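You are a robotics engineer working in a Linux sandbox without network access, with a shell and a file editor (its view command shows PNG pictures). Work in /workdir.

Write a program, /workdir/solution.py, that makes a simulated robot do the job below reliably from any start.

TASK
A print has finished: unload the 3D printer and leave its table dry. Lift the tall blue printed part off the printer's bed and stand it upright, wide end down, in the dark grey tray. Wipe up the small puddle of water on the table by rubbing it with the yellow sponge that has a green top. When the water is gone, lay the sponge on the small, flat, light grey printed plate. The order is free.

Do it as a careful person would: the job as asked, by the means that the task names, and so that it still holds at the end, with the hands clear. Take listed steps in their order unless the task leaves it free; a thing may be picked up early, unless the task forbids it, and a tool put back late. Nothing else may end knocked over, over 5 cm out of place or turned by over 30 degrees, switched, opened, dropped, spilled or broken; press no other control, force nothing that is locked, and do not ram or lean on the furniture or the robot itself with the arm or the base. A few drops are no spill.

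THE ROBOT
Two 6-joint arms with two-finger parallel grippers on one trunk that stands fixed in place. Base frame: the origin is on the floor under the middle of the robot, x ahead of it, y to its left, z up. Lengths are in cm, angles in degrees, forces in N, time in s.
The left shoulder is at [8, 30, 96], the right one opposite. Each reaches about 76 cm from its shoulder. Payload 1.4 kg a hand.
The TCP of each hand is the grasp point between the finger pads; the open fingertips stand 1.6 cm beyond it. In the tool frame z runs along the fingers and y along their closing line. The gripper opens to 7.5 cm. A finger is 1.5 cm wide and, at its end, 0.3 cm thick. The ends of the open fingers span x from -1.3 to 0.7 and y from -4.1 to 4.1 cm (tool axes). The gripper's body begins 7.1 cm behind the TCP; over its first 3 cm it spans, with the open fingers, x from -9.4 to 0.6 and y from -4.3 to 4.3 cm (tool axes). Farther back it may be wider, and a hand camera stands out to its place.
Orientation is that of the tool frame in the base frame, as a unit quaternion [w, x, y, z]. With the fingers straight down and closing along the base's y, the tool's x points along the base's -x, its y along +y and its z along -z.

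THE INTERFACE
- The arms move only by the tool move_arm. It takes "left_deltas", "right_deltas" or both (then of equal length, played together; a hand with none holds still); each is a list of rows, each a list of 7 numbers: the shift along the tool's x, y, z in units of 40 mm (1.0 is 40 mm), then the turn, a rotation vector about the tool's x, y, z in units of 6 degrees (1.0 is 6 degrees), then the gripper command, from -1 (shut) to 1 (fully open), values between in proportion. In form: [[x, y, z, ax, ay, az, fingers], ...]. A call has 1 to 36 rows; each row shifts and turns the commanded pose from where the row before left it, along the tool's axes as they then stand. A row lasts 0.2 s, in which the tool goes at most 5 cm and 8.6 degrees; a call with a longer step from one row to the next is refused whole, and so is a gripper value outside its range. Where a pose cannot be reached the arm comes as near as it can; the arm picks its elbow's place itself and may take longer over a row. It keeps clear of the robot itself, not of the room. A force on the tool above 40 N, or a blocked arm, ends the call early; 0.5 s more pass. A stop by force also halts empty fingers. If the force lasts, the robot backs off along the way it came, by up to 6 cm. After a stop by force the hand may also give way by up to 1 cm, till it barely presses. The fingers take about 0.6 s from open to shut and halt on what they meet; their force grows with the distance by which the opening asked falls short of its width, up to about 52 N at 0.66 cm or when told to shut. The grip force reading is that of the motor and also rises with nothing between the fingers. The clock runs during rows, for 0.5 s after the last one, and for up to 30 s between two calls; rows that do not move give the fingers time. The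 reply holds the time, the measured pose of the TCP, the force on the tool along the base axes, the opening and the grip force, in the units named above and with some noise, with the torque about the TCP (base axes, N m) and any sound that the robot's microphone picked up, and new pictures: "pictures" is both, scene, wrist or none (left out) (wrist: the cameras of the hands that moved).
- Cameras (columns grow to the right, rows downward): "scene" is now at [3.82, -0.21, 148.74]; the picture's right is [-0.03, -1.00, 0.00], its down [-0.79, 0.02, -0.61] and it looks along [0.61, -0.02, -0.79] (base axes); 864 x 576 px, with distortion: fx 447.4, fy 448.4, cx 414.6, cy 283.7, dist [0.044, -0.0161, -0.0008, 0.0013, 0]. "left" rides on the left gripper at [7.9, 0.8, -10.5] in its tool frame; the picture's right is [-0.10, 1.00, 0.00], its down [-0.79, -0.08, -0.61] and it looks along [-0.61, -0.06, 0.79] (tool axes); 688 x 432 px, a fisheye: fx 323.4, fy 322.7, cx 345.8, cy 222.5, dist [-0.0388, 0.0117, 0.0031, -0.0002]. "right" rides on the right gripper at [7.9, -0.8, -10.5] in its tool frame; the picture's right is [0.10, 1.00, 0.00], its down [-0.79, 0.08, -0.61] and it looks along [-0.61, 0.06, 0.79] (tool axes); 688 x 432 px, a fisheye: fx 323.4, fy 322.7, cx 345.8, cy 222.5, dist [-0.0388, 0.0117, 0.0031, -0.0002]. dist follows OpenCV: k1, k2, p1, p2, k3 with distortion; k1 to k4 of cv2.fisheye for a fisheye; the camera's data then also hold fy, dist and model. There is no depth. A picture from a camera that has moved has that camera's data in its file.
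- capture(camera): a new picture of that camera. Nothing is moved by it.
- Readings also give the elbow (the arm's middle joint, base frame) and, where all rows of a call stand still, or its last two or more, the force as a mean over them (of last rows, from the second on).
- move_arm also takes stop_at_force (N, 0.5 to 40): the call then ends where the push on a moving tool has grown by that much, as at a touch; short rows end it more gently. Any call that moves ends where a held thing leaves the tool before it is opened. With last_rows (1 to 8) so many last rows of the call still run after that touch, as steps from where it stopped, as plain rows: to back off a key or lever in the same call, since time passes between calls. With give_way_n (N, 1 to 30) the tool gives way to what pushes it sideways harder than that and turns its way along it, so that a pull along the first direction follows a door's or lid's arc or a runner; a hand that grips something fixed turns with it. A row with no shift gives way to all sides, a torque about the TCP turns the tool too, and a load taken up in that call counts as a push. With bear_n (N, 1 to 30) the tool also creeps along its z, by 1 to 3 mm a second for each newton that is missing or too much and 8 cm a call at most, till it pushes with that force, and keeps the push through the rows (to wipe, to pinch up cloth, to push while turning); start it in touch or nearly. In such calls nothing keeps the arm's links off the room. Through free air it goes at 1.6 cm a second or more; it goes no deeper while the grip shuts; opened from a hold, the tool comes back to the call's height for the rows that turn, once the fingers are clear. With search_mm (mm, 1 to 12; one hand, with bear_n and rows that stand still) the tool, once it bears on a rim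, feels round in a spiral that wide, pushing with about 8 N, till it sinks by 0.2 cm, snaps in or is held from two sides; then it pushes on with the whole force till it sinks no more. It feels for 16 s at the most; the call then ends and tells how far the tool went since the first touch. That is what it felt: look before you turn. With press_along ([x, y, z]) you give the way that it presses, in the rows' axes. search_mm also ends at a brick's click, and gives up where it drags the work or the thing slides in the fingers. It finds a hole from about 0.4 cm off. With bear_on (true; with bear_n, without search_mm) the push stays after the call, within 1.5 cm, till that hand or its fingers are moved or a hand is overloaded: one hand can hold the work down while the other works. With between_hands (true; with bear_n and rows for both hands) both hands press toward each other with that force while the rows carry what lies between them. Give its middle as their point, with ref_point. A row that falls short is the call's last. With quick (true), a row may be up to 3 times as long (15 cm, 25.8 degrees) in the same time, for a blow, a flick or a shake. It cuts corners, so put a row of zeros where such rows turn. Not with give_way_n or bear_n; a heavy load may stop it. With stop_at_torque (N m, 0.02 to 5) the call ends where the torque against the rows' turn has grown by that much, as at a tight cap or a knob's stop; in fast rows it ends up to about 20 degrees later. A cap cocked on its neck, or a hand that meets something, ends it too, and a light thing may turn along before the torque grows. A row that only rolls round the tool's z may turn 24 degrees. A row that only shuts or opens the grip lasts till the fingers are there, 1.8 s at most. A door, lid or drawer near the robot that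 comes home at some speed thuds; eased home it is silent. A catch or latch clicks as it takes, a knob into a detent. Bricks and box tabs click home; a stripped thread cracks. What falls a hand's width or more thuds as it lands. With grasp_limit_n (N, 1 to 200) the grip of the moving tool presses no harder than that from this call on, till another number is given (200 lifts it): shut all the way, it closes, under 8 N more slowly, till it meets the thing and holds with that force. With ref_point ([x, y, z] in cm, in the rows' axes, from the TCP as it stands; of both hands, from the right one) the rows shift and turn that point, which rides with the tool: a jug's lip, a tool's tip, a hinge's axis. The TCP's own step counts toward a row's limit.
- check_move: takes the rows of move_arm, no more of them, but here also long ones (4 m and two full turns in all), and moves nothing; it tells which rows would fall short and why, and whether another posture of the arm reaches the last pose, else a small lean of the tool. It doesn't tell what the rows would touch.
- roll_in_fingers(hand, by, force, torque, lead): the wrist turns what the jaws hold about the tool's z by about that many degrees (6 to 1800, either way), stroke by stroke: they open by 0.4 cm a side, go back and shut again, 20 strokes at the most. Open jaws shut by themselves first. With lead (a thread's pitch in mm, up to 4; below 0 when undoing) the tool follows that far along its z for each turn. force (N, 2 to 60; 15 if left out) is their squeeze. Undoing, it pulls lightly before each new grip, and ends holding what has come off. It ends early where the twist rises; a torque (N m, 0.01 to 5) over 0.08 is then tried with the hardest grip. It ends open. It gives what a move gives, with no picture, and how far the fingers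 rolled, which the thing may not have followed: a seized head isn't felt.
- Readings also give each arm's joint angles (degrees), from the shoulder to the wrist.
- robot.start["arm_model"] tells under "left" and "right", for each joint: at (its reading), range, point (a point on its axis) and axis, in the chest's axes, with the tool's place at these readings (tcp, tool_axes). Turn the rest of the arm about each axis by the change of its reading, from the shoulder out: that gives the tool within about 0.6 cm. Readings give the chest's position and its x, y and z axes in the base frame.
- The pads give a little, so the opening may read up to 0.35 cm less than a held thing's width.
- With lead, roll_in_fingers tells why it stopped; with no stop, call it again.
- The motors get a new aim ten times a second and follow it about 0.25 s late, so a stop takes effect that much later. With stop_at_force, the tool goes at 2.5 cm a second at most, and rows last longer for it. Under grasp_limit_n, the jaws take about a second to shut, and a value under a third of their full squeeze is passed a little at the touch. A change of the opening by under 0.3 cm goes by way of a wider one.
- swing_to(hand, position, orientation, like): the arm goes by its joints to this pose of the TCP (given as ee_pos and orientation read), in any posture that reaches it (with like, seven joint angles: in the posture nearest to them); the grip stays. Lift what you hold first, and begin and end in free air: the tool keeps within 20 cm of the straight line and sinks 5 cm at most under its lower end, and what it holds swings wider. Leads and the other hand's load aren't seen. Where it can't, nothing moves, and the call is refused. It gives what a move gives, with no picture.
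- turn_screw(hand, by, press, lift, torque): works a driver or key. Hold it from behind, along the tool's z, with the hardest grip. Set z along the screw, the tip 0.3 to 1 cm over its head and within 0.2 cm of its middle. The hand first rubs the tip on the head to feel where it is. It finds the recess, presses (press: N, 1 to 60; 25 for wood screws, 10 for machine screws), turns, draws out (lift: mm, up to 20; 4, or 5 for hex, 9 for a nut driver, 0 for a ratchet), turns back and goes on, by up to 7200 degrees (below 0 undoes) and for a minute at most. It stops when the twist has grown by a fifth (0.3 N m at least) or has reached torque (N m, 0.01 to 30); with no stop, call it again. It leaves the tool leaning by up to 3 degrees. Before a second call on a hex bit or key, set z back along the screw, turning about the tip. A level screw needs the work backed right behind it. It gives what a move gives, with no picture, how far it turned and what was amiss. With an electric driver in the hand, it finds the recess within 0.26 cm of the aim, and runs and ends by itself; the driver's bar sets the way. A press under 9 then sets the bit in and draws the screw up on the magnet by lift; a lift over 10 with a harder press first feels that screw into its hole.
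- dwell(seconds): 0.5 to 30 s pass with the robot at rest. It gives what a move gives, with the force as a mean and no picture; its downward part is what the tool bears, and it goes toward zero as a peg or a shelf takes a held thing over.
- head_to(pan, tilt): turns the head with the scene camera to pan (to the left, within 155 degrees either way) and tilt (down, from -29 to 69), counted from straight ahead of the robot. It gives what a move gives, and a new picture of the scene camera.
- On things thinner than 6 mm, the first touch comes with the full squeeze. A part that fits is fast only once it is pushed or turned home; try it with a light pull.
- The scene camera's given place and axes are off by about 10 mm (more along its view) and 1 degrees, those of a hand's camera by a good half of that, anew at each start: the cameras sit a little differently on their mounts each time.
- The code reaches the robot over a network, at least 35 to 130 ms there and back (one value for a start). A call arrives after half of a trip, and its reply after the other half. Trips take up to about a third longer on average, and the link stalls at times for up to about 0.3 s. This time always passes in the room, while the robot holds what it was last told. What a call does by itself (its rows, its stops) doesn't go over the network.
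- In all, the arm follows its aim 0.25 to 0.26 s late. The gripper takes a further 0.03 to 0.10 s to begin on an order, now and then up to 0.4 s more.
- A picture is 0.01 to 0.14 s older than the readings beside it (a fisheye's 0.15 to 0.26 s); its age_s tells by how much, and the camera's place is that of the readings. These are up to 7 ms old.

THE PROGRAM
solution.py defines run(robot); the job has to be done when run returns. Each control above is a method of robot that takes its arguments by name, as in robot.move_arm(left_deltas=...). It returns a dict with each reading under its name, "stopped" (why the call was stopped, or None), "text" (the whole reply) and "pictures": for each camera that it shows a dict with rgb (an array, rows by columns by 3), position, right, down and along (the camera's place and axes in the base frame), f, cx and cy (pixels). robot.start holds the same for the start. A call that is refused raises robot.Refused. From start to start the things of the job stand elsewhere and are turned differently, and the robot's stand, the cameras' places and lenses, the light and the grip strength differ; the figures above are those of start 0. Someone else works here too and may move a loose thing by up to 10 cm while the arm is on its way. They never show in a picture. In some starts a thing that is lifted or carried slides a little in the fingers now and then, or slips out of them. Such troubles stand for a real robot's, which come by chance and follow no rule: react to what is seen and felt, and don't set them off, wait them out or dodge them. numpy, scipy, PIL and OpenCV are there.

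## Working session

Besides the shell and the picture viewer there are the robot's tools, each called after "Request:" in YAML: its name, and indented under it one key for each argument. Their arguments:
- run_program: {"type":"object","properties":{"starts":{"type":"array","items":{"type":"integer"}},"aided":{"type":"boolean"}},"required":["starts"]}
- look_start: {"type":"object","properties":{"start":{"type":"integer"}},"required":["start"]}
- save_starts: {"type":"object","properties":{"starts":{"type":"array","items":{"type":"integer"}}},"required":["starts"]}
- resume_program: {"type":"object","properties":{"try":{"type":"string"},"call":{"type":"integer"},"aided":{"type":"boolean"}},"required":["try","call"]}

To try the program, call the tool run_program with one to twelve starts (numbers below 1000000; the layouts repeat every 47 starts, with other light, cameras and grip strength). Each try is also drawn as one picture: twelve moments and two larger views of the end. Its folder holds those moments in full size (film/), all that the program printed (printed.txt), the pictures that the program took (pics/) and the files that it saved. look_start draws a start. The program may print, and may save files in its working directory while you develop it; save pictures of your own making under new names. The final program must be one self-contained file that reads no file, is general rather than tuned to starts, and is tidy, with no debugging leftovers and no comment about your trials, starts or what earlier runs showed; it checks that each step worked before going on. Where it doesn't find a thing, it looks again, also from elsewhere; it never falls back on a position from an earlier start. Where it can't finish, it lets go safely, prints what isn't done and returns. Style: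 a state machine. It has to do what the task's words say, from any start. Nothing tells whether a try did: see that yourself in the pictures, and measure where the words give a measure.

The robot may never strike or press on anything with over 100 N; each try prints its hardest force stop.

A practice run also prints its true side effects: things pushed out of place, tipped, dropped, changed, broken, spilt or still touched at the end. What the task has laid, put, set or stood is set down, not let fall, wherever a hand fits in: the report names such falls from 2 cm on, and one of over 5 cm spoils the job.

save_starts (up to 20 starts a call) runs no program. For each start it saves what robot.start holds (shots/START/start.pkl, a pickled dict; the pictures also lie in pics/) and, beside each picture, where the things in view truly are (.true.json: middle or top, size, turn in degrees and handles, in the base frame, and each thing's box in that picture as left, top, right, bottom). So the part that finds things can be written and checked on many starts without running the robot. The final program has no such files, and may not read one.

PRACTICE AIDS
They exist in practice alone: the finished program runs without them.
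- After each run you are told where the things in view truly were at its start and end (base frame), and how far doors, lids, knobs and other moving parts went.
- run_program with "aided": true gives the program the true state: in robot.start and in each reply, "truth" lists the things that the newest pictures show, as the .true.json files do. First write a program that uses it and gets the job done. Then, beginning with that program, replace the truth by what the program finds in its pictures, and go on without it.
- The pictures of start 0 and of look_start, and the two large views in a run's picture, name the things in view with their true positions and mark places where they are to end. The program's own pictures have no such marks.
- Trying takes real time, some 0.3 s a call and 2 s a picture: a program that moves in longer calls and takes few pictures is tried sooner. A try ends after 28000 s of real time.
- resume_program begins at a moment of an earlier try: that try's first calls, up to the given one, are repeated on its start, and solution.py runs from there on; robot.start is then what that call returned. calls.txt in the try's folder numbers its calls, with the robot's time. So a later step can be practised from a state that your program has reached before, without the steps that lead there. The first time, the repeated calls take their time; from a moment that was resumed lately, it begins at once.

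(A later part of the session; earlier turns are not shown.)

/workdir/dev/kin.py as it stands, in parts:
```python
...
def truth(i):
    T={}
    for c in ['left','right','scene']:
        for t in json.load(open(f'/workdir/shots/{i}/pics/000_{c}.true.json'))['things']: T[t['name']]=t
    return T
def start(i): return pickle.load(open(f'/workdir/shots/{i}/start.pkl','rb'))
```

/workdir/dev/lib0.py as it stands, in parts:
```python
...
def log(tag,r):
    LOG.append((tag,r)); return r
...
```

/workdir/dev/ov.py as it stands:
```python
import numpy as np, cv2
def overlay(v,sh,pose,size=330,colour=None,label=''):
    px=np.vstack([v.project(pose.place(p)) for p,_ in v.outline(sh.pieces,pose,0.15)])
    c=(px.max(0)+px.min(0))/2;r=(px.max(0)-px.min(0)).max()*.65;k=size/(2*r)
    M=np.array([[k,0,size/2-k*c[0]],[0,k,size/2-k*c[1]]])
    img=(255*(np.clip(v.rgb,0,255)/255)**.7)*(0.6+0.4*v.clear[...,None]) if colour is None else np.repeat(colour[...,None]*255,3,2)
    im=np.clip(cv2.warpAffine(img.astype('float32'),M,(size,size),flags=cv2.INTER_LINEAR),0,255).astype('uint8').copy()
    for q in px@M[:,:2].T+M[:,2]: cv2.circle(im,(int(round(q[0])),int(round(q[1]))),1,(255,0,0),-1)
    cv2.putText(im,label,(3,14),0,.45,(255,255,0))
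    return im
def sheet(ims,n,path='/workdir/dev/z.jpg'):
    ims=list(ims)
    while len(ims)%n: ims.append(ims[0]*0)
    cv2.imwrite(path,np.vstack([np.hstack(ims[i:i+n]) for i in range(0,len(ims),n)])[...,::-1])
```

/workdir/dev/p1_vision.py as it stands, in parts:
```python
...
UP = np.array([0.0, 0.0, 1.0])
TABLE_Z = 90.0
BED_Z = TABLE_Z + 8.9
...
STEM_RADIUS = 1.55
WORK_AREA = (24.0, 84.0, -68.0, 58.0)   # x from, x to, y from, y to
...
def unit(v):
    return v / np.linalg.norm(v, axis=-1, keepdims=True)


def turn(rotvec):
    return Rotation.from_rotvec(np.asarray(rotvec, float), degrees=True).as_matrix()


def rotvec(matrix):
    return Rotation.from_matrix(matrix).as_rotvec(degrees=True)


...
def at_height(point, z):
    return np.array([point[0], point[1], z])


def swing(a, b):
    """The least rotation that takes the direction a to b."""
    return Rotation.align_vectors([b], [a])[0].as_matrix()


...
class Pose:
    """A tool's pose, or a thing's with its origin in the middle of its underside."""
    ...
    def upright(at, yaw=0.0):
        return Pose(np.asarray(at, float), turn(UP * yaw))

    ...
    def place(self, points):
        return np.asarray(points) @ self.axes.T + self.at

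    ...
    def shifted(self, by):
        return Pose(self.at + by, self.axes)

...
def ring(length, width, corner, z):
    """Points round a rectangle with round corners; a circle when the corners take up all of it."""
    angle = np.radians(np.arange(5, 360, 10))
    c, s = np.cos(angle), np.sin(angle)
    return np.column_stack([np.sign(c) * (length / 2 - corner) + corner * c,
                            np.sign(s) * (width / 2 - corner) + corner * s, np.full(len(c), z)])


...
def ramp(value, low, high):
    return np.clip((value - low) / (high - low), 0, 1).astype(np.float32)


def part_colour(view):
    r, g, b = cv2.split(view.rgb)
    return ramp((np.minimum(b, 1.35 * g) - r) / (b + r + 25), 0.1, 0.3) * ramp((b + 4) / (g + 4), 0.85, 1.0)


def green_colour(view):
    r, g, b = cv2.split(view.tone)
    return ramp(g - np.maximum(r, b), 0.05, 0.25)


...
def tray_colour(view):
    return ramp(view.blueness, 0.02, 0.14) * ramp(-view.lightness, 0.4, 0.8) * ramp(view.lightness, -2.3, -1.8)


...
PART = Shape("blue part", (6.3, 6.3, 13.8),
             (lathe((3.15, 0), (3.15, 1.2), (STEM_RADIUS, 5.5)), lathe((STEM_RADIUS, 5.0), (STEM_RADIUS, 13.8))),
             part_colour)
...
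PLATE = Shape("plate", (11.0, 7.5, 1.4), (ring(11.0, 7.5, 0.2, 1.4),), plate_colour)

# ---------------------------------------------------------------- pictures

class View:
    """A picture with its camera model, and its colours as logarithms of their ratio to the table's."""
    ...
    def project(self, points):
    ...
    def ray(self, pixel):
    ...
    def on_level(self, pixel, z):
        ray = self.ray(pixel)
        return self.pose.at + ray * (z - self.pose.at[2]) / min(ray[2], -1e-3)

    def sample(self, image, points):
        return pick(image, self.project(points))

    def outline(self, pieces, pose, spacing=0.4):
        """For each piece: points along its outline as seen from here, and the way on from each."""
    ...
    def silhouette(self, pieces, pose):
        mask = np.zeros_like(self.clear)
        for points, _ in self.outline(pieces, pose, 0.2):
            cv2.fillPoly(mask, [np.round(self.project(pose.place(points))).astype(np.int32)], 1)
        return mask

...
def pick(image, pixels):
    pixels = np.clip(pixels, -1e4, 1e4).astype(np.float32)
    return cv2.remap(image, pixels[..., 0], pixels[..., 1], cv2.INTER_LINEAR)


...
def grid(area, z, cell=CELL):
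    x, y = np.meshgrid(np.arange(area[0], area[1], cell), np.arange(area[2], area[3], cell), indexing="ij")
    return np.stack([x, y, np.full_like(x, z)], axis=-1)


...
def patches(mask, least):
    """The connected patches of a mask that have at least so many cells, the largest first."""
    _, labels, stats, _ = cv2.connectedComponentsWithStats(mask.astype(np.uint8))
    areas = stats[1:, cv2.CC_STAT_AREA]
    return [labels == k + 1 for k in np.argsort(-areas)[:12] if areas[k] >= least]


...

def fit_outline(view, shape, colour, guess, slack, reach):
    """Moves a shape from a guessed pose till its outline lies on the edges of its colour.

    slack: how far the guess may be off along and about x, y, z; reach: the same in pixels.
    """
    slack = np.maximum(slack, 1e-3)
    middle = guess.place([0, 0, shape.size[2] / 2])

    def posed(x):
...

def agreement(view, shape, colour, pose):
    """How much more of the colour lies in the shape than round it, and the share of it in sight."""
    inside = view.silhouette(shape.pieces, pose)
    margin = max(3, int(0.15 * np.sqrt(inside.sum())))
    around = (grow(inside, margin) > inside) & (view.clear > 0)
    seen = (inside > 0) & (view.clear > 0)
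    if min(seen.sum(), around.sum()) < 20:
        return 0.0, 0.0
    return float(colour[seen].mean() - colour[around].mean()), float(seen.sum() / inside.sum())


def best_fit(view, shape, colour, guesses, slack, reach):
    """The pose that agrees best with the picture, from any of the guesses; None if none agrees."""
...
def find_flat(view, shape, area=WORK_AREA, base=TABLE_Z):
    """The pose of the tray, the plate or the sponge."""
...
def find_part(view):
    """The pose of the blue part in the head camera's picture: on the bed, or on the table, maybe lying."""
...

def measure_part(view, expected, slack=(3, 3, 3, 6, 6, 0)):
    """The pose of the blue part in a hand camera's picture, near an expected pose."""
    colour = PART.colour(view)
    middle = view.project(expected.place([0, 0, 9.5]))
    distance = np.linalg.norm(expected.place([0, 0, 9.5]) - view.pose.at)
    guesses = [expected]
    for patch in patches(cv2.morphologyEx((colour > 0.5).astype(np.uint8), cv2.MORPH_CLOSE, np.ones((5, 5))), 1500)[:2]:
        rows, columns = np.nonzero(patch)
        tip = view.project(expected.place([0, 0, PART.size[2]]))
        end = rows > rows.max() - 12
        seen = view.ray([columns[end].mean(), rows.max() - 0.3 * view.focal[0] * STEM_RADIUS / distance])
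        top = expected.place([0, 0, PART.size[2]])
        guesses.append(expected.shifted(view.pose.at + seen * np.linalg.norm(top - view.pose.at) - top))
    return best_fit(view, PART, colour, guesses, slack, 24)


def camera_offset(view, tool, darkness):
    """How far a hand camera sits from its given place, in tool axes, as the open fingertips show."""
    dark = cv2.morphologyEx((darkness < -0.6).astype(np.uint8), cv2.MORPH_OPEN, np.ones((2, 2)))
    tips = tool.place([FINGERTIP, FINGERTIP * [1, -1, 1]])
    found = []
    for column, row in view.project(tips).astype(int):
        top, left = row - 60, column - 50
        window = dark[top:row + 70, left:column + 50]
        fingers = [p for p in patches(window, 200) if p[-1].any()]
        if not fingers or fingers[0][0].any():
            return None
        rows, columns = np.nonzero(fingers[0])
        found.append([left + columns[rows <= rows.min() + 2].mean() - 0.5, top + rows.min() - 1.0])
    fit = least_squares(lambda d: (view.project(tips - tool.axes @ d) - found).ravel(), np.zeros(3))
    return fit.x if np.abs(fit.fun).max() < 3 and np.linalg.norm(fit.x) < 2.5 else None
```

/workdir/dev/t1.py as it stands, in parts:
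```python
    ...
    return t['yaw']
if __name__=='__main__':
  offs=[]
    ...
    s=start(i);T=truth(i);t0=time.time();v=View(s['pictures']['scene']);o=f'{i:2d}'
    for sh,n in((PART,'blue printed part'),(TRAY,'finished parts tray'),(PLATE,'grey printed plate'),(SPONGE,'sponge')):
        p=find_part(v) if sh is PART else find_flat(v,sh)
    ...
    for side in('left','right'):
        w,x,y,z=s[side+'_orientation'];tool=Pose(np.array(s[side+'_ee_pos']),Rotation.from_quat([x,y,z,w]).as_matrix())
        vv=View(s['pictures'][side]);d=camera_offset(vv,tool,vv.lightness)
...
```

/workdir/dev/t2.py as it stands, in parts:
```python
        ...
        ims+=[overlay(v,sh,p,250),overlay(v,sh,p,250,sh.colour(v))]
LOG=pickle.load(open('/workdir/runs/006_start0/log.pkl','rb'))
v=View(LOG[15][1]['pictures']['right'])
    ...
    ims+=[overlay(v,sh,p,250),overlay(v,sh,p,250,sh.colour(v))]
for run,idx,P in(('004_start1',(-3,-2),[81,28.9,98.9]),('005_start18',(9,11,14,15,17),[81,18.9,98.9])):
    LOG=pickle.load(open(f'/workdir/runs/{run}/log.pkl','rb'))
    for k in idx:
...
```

View /workdir/dev/z.jpg

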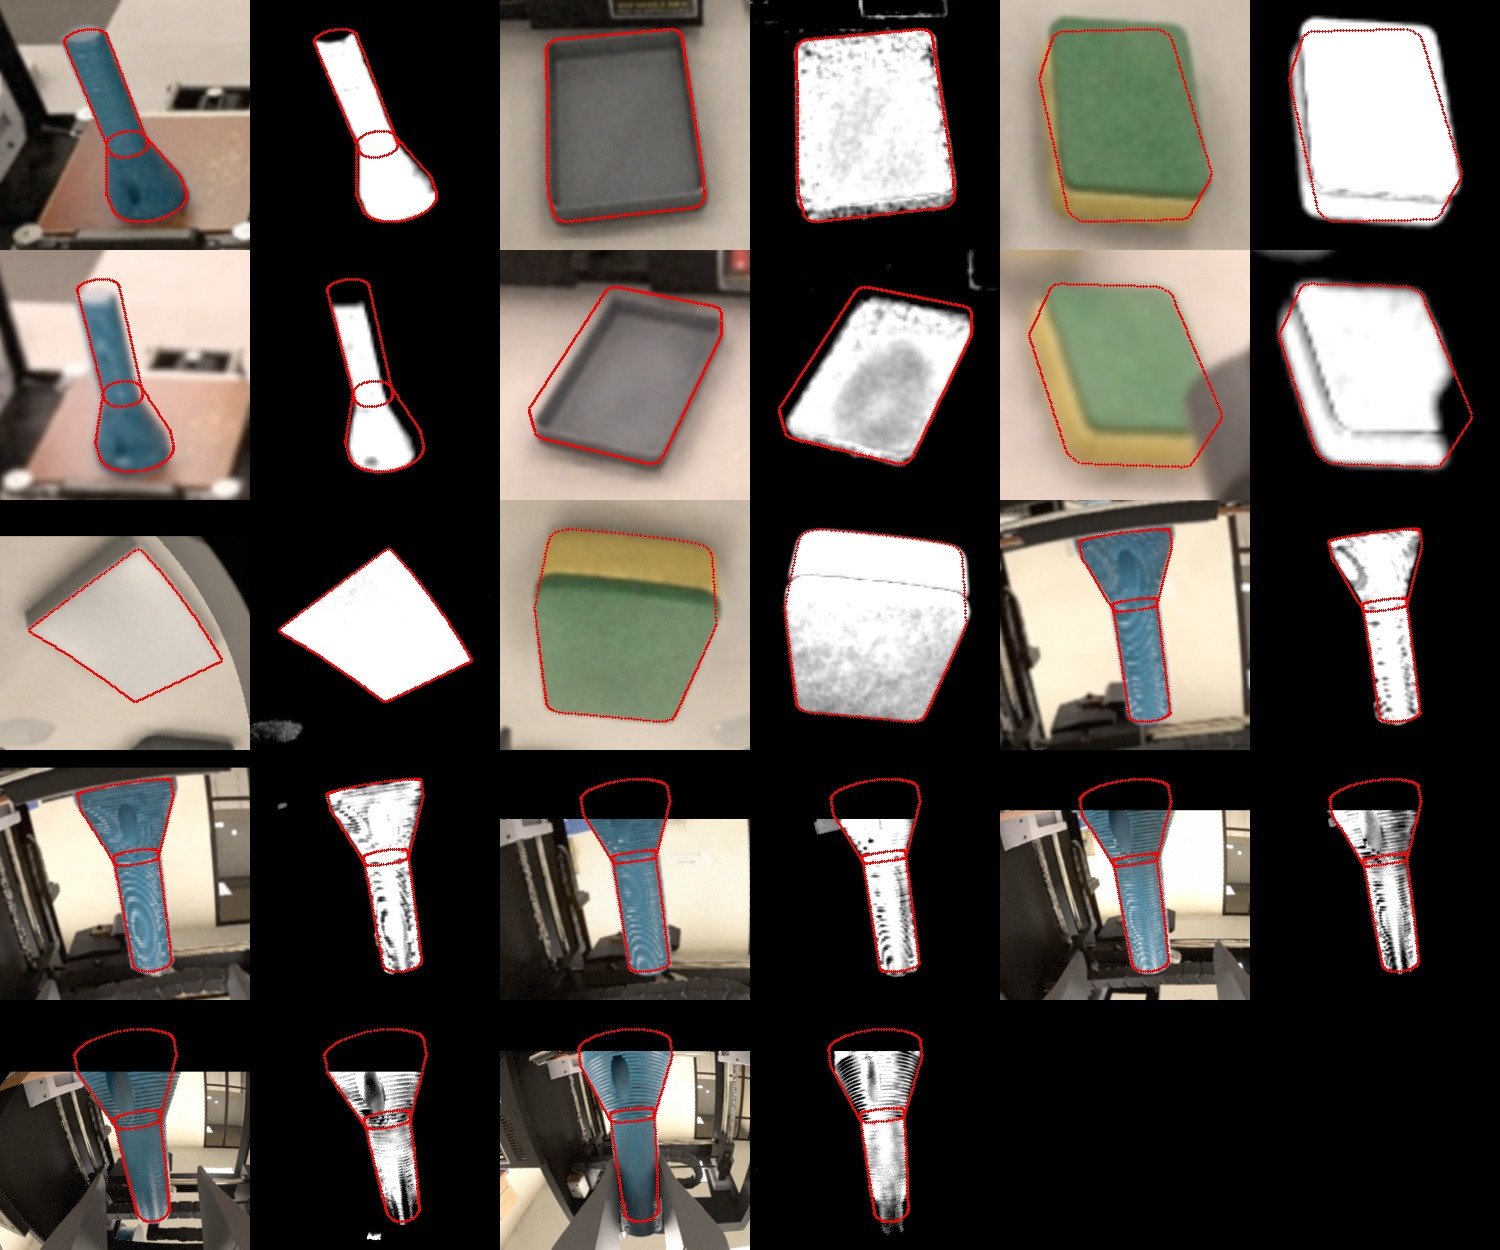

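```bash
cd /workdir/dev; python3 - <<'E'
s=open('p1_vision.py').read()
a=s.index('def part_colour(view):');b=s.index('def green_colour')
s=s[:a]+'''def part_colour(view):
    r, g, b = cv2.split(view.rgb)
    blue = ramp((np.minimum(b, 1.35 * g) - r - 2) / (b + r + 8), 0.06, 0.2) * ramp((b + 4) / (g + 4), 0.85, 1.0)
    return cv2.morphologyEx(blue, cv2.MORPH_CLOSE, np.ones((7, 3) if view.fisheye else (1, 1)))


'''+s[b:]
s=s.replace("ramp(g - np.maximum(r, b), 0.05, 0.25)","ramp(g - np.maximum(r, b), 0.05, 0.18)")
s=s.replace("ramp(view.blueness, 0.02, 0.14) * ramp(-view.lightness, 0.4, 0.8) * ramp(view.lightness, -2.3, -1.8)","ramp(view.blueness, 0.0, 0.1) * ramp(-view.lightness, 0.3, 0.6) * ramp(view.lightness, -2.4, -1.9)")
a=s.index('def fit_outline');b=s.index('def agreement')
s=s[:a]+'''def edge_offsets(view, colour, pixels, outward, search):
    """How far outward of each pixel the colour ends, and whether it clearly does so there."""
    steps = np.arange(-search - 5, search + 6)
    lines = pixels[:, None] + outward[:, None] * steps[:, None]
    drop = cv2.filter2D(pick(colour, lines), -1, np.array([[1, 2, 2, 0, -2, -2, -1]], np.float32) / 5)
    drop *= cv2.erode(pick(view.clear, lines), np.ones((1, 7), np.uint8))
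    each = np.arange(len(pixels))
    rough = 5 + np.argmax((drop * np.exp(-0.5 * (steps / (1.5 * search)) ** 2))[:, 5:-5], axis=1)
    slope = np.linalg.norm(np.gradient(pick(view.rgb, lines), axis=1), axis=2)
    near = np.abs(np.arange(len(steps)) - rough[:, None]) <= 3
    sharp = np.argmax(slope * near, axis=1)
    before, peak, after = (slope[each, sharp + k] for k in (-1, 0, 1))
    between = np.clip(0.5 * (after - before) / np.maximum(2 * peak - before - after, 1e-6), -0.5, 0.5)
    return steps[sharp] + between, drop[each, rough] > 0.3


def fit_outline(view, shape, colour, guess, slack, reach):
    """Moves a shape from a guessed pose till its outline lies on the edges of its colour.

    slack: how far the guess may be off along and about x, y, z; reach: the same in pixels.
    """
    slack = np.maximum(slack, 1e-3)
    middle = guess.place([0, 0, shape.size[2] / 2])

    def posed(x):
        spin = turn(x[3:] * slack[3:])
        return Pose(middle + spin @ (guess.at - middle) + x[:3] * slack[:3], spin @ guess.axes)

    def misfit(x):
        gaps = ((view.project(posed(x).place(points)) - targets) * outward).sum(axis=1)
        soft = max(1.0, search / 4)
        return np.r_[0.8 * np.sign(gaps) * soft * np.sqrt(np.log1p((gaps / soft) ** 2)), x]

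    x = np.zeros(6)
    for search in (reach, reach, reach * 2 // 3, reach // 3 + 1, 3, 3):
        pose = posed(x)
        points, onward = (np.vstack(v) for v in zip(*view.outline(shape.pieces, pose)))
        pixels = view.project(pose.place(points))
        outward = unit(view.project(pose.place(onward)) - pixels + 1e-9)[:, ::-1] * [1, -1]
        offsets, use = edge_offsets(view, colour, pixels, outward, search)
        use &= pick(view.silhouette(shape.pieces, pose), (pixels + 3 * outward)[None])[0] == 0
        if use.sum() < 12:
            return None
        points, outward, targets = points[use], outward[use], (pixels + outward * offsets[:, None])[use]
        x = least_squares(misfit, x, method="lm", max_nfev=80).x
    return posed(x)


'''+s[b:]
a=s.index('def measure_part');b=s.index('def camera_offset')
s=s[:a]+'''def measure_part(view, expected, slack=(3, 3, 3, 6, 6, 0)):
    """The pose of the blue part in a hand camera's picture, which shows it upside down."""
    colour = PART.colour(view)
    top = expected.place([0, 0, PART.size[2]])
    distance = np.linalg.norm(top - view.pose.at)
    guesses = [expected]
    for patch in patches(cv2.morphologyEx((colour > 0.5).astype(np.uint8), cv2.MORPH_OPEN, np.ones((7, 7))), 1500)[:2]:
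        rows, columns = np.nonzero(patch)
        end = [columns[rows > rows.max() - 15].mean(), rows.max() - 0.5 * view.focal[0] * STEM_RADIUS / distance]
        guesses.append(expected.shifted(view.pose.at + distance * view.ray(end) - top))
    return best_fit(view, PART, colour, guesses, slack, 24)


'''+s[b:]
open('p1_vision.py','w').write(s)
E
cat > t3.py <<'E'
from t1 import *
import p1_vision as V
from ov import *
import pickle
def toolof(r,side):
    w,x,y,z=r[side+'_orientation'];return Pose(np.array(r[side+'_ee_pos']),Rotation.from_quat([x,y,z,w]).as_matrix())
if __name__=='__main__':
  data=[];ims=[]
  for run,idx,P in(('004_start1',(6,-3,-2),[81,28.9,98.9]),('005_start18',(9,11,14,15,17),[81,18.9,98.9])):
    LOG=pickle.load(open(f'/workdir/runs/{run}/log.pkl','rb'))
    vs=[View(r['pictures']['left']) for t,r in LOG if 'left' in r.get('pictures',{}) and r['left_width']>7.4]
    d=camera_offset(vs[0],toolof(LOG[0][1],'left'),np.max([np.log((v.rgb.mean(2)+4)/170) for v in vs],axis=0));print('offset',d)
    for k in idx:
        r=LOG[k][1] if k!=6 else [r for t,r in LOG if t=='level'][0];T=toolof(r,'left')
        v=View(r['pictures']['left'],T.axes@d)
        if k==17: P=[68,20.7,99]
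        p=measure_part(v,Pose.upright(P),(3,3,3,10,10,0))
        if p is None: print('none');continue
        print(k,p.at,p.place([0,0,11]),rotvec(swing(UP,p.axes[:,2])),agreement(v,PART,PART.colour(v),p),T.at)
        ims+=[overlay(v,PART,p,250),overlay(v,PART,p,250,PART.colour(v))]
        # silhouette radius against height
        if k in(6,-3,-2,9,11):
            side=unit(np.cross(p.axes[:,2],p.at-v.pose.at));h=np.arange(1,14,.5);out=[]
            for sg in(1,-1):
                rr=np.interp(h,[0,1.2,5.5,14],[3.15,3.15,1.55,1.55]);P0=p.at+h[:,None]*p.axes[:,2]+sg*rr[:,None]*side
                a=v.project(P0);b=v.project(P0+sg*side*.1);sc=np.linalg.norm(b-a,axis=1)*10
                o,u=edge_offsets(v,PART.colour(v),a,unit(b-a),5);out.append(np.where(u,rr+o/sc,np.nan))
            print('   ',np.mean(out,0))
  sheet(ims,6)
E
python3 t3.py; python3 t1.py | head -14
```

```text
offset [ 0.28 -0.35  0.72]
6 [81.93 27.77 99.48] [ 82.15  28.38 110.46] [-3.17  1.14  0.  ] (0.8380624651908875, 1.0) [ 50.07  20.2  109.79]
    [3.12 2.92 2.96 2.66 2.48 2.35 2.03 1.85 1.64 1.56 1.55 1.56 1.56 1.55 1.56 1.57 1.56 1.56 1.57 1.57 1.57 1.57 1.59 1.59 1.59 1.54]
-3 [82.88 29.11 99.57] [ 82.27  29.6  110.54] [-2.55 -3.17  0.  ] (0.8566297292709351, 1.0) [ 59.65  28.88 107.14]
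    [3.23 3.06 2.86 2.66 2.46 2.26 2.08 1.85 1.68 1.62 1.6  1.6  1.62 1.6  1.6  1.63 1.58 1.62 1.61 1.61 1.42 1.63 1.62 1.59 1.59 1.56]
-2 [82.35 28.49 99.57] [ 82.05  28.96 110.55] [-2.44 -1.59  0.  ] (0.8879267573356628, 1.0) [ 70.09  28.85 107.85]
    [3.25 3.09 2.88 2.69 2.49 2.28 2.09 1.88 1.69 1.62 1.64 1.62 1.62 1.62 1.62 1.61 1.58 1.64 1.59 1.62 1.61 1.64 1.63 1.48 1.68 1.69]
offset [-0.61 -0.45  2.28]
9 [81.78 18.54 97.69] [ 82.1   18.83 108.68] [-1.54  1.67  0.  ] (0.8750160336494446, 1.0) [ 70.97  20.57 108.99]
    [ nan  nan  nan  nan  nan 2.28 2.13 1.94 1.73 1.58 1.55 1.55 1.54 1.54 1.55 1.55 1.55 1.55 1.55 1.54 1.64 1.59 1.62 1.61 1.62 1.49]
11 [81.4  18.43 98.  ] [ 81.75  18.64 108.99] [-1.12  1.81  0.  ] (0.8886781334877014, 1.0) [ 75.95  19.64 108.18]
    [ nan  nan  nan  nan 2.5   nan 2.11 1.91 1.73  nan 1.52 1.54 1.41 1.54 1.54 1.54 1.53 1.6  1.61 1.63 1.62 1.54 1.63 1.56 1.56 1.64]
14 [81.8  18.03 98.5 ] [ 81.55  18.64 109.48] [-3.2 -1.3  0. ] (0.8832271099090576, 1.0) [ 80.13  18.98 108.68]
15 [81.9  18.22 98.59] [ 81.88  18.75 109.57] [-2.77 -0.1   0.  ] (0.8646608591079712, 1.0) [ 80.38  18.9  107.09]
17 [71.19 20.12 98.94] [ 68.74  20.59 109.65] [ -2.48 -12.84   0.  ] (0.8819020390510559, 1.0) [ 67.68  20.75 108.  ]
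 0 | blue part  1.2 -0.2  98.9 0.88 | tray  0.4 -1.1   0.0 0.87 | plate -0.4 -1.7  -0.4 0.91 | sponge -0.4 -2.6   0.8 0.80 0.4s
 1 | blue part -0.9 -1.5  98.9 0.80 | tray  0.3 -0.8  -1.2 0.86 | plate -0.1 -0.6  -1.4 0.93 | sponge -0.1 -0.6   0.3 0.91 0.5s
 2 | blue part  3.1 -0.5  98.9 0.88 | tray  2.6 -0.5  -0.7 0.92 | plate  2.0 -0.6  -1.1 0.94 | sponge  1.5 -0.5  -2.8 0.90 0.4s
 3 | blue part -0.4  1.4  98.9 0.82 | tray  0.4  1.5   0.7 0.89 | plate  0.1  1.3   0.2 0.93 | sponge ------------------ 0.5s
 4 | blue part  1.1 -1.1  98.9 0.81 | tray  0.9 -1.1  -0.5 0.89 | plate  0.2 -0.9  -0.7 0.94 | sponge -0.3 -1.5   0.1 0.84 0.4s
 5 | blue part -1.5 -0.2  98.9 0.77 | tray -0.2  0.2   0.6 0.83 | plate  0.1 -0.2   0.9 0.94 | sponge  1.4 -1.1  -2.0 0.86 0.5s
 6 | blue part  1.5 -0.3  98.9 0.81 | tray  1.2 -0.2  -0.0 0.89 | plate  0.5 -0.1  -0.8 0.95 | sponge  0.2 -0.0  -1.3 0.80 0.5s
 7 | blue part 10.1  3.1  90.4 0.88 | tray  0.6 -0.1   0.7 0.80 | plate  1.5  0.3   1.3 0.90 | sponge  1.0  0.8  -0.4 0.91 0.6s
 8 | blue part  3.6  1.1  98.9 0.87 | tray  3.0  0.4   0.7 0.92 | plate  2.2 -0.1   0.4 0.93 | sponge  3.3 -1.0  -3.1 0.86 0.5s
 9 | blue part -2.2  0.3  98.9 0.85 | tray -0.1  1.2   1.3 0.88 | plate -0.0  0.7   0.5 0.93 | sponge -0.0  1.4  -1.3 0.79 0.7s
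10 | blue part  4.1  2.5  98.9 0.87 | tray  2.6  1.6  -0.3 0.89 | plate  1.6  1.3  -0.2 0.93 | sponge ------------------ 0.3s
12 | blue part  1.5  3.5  98.9 0.84 | tray  1.1  2.9   0.1 0.91 | plate  0.4  2.4   0.7 0.93 | sponge  0.6  1.9   2.9 0.90 0.5s
13 | blue part  1.8 -0.5  98.9 0.84 | tray  1.9 -0.6   1.0 0.90 | plate  1.3 -0.7  -0.3 0.94 | sponge  2.0 -1.3   0.9 0.86 0.4s
14 | blue part -2.5 -0.5  98.9 0.77 | tray -1.3 -0.2  -0.4 0.88 | plate -1.1 -0.1   0.4 0.93 | sponge  0.7 -1.0  89.5 0.61 0.6s
```

```bash
cd /workdir/dev; cat > t4.py <<'E'
from t1 import *
from ov import *
import pickle
def feats(v):
    pts=grid(WORK_AREA,TABLE_Z)
    light,blue=v.sample(v.lightness,pts),v.sample(v.blueness,pts)
    bare=(v.sample(v.clear,pts)>0)&(np.abs(light)<0.35)&(np.abs(blue)<0.12)
    def excess(a):
        a=cv2.GaussianBlur(a,(0,0),1.3)
        q=np.clip(128+a*400,0,255).astype('uint8');q[~bare]=128
        return a-(cv2.medianBlur(q,49)-128.)/400
    return pts,excess(light),excess(blue),bare
rows=[]
LOG=pickle.load(open('/workdir/runs/006_start0/log.pkl','rb'))
g=lambda a:np.repeat(np.clip(a,0,255).astype('uint8')[::-1,::-1,None],3,2)
for pic in [LOG[-1][1]['pictures']['scene']]+[start(i)['pictures']['scene'] for i in(9,12,18,23)]:
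    pts,l,b,bare=feats(View(pic))
    rows.append(np.hstack([g(128+l*1000),g(100+b*2000),g(255*np.minimum(-l/.07,b/.04)*bare)]))
cv2.imwrite('z.jpg',np.vstack(rows))
o=[]
for i in ids:
    v=View(start(i)['pictures']['scene']);pts,l,b,bare=feats(v);P=truth(i)['blue printed part']['centre']
    c=np.array([53+P[0]-76,-11.5+P[1]-33.9]);e=find_flat(v,PLATE).at[:2]-truth(i)['grey printed plate']['centre'][:2]
    d=np.linalg.norm(pts[...,:2]-c-e,axis=2)
    m=d<1.3;n=(d>5)&(d<6.5)&bare
    p=find_part(v);ringp=ring(10,10,5,0)+at_height(v.on_level(v.project(p.at),BED_Z),BED_Z)
    o.append([i,l[m].mean(),b[m].mean(),l[n].std(),b[n].std(),np.median(v.sample(v.blueness,ringp[None]))])
o=np.array(o);print(o[:,1:].min(0)*100,np.median(o[:,1:],0)*100,o[:,1:].max(0)*100)
v=View(start(6)['pictures']['scene'])
for px in[(83,61),(200,88),(330,66)]:
    r=v.ray(px);print(v.pose.at+r*(75.6-v.pose.at[0])/r[0])
E
python3 t4.py
```

```text
[-11.61   2.46   0.95   0.4  -22.51] [ -9.44   4.74   2.04   0.65 -15.89] [-6.44  5.07  6.52  2.02 -4.47]
[ 75.6   47.01 131.74]
[ 75.6   31.58 128.22]
[ 75.6   11.73 131.37]
```

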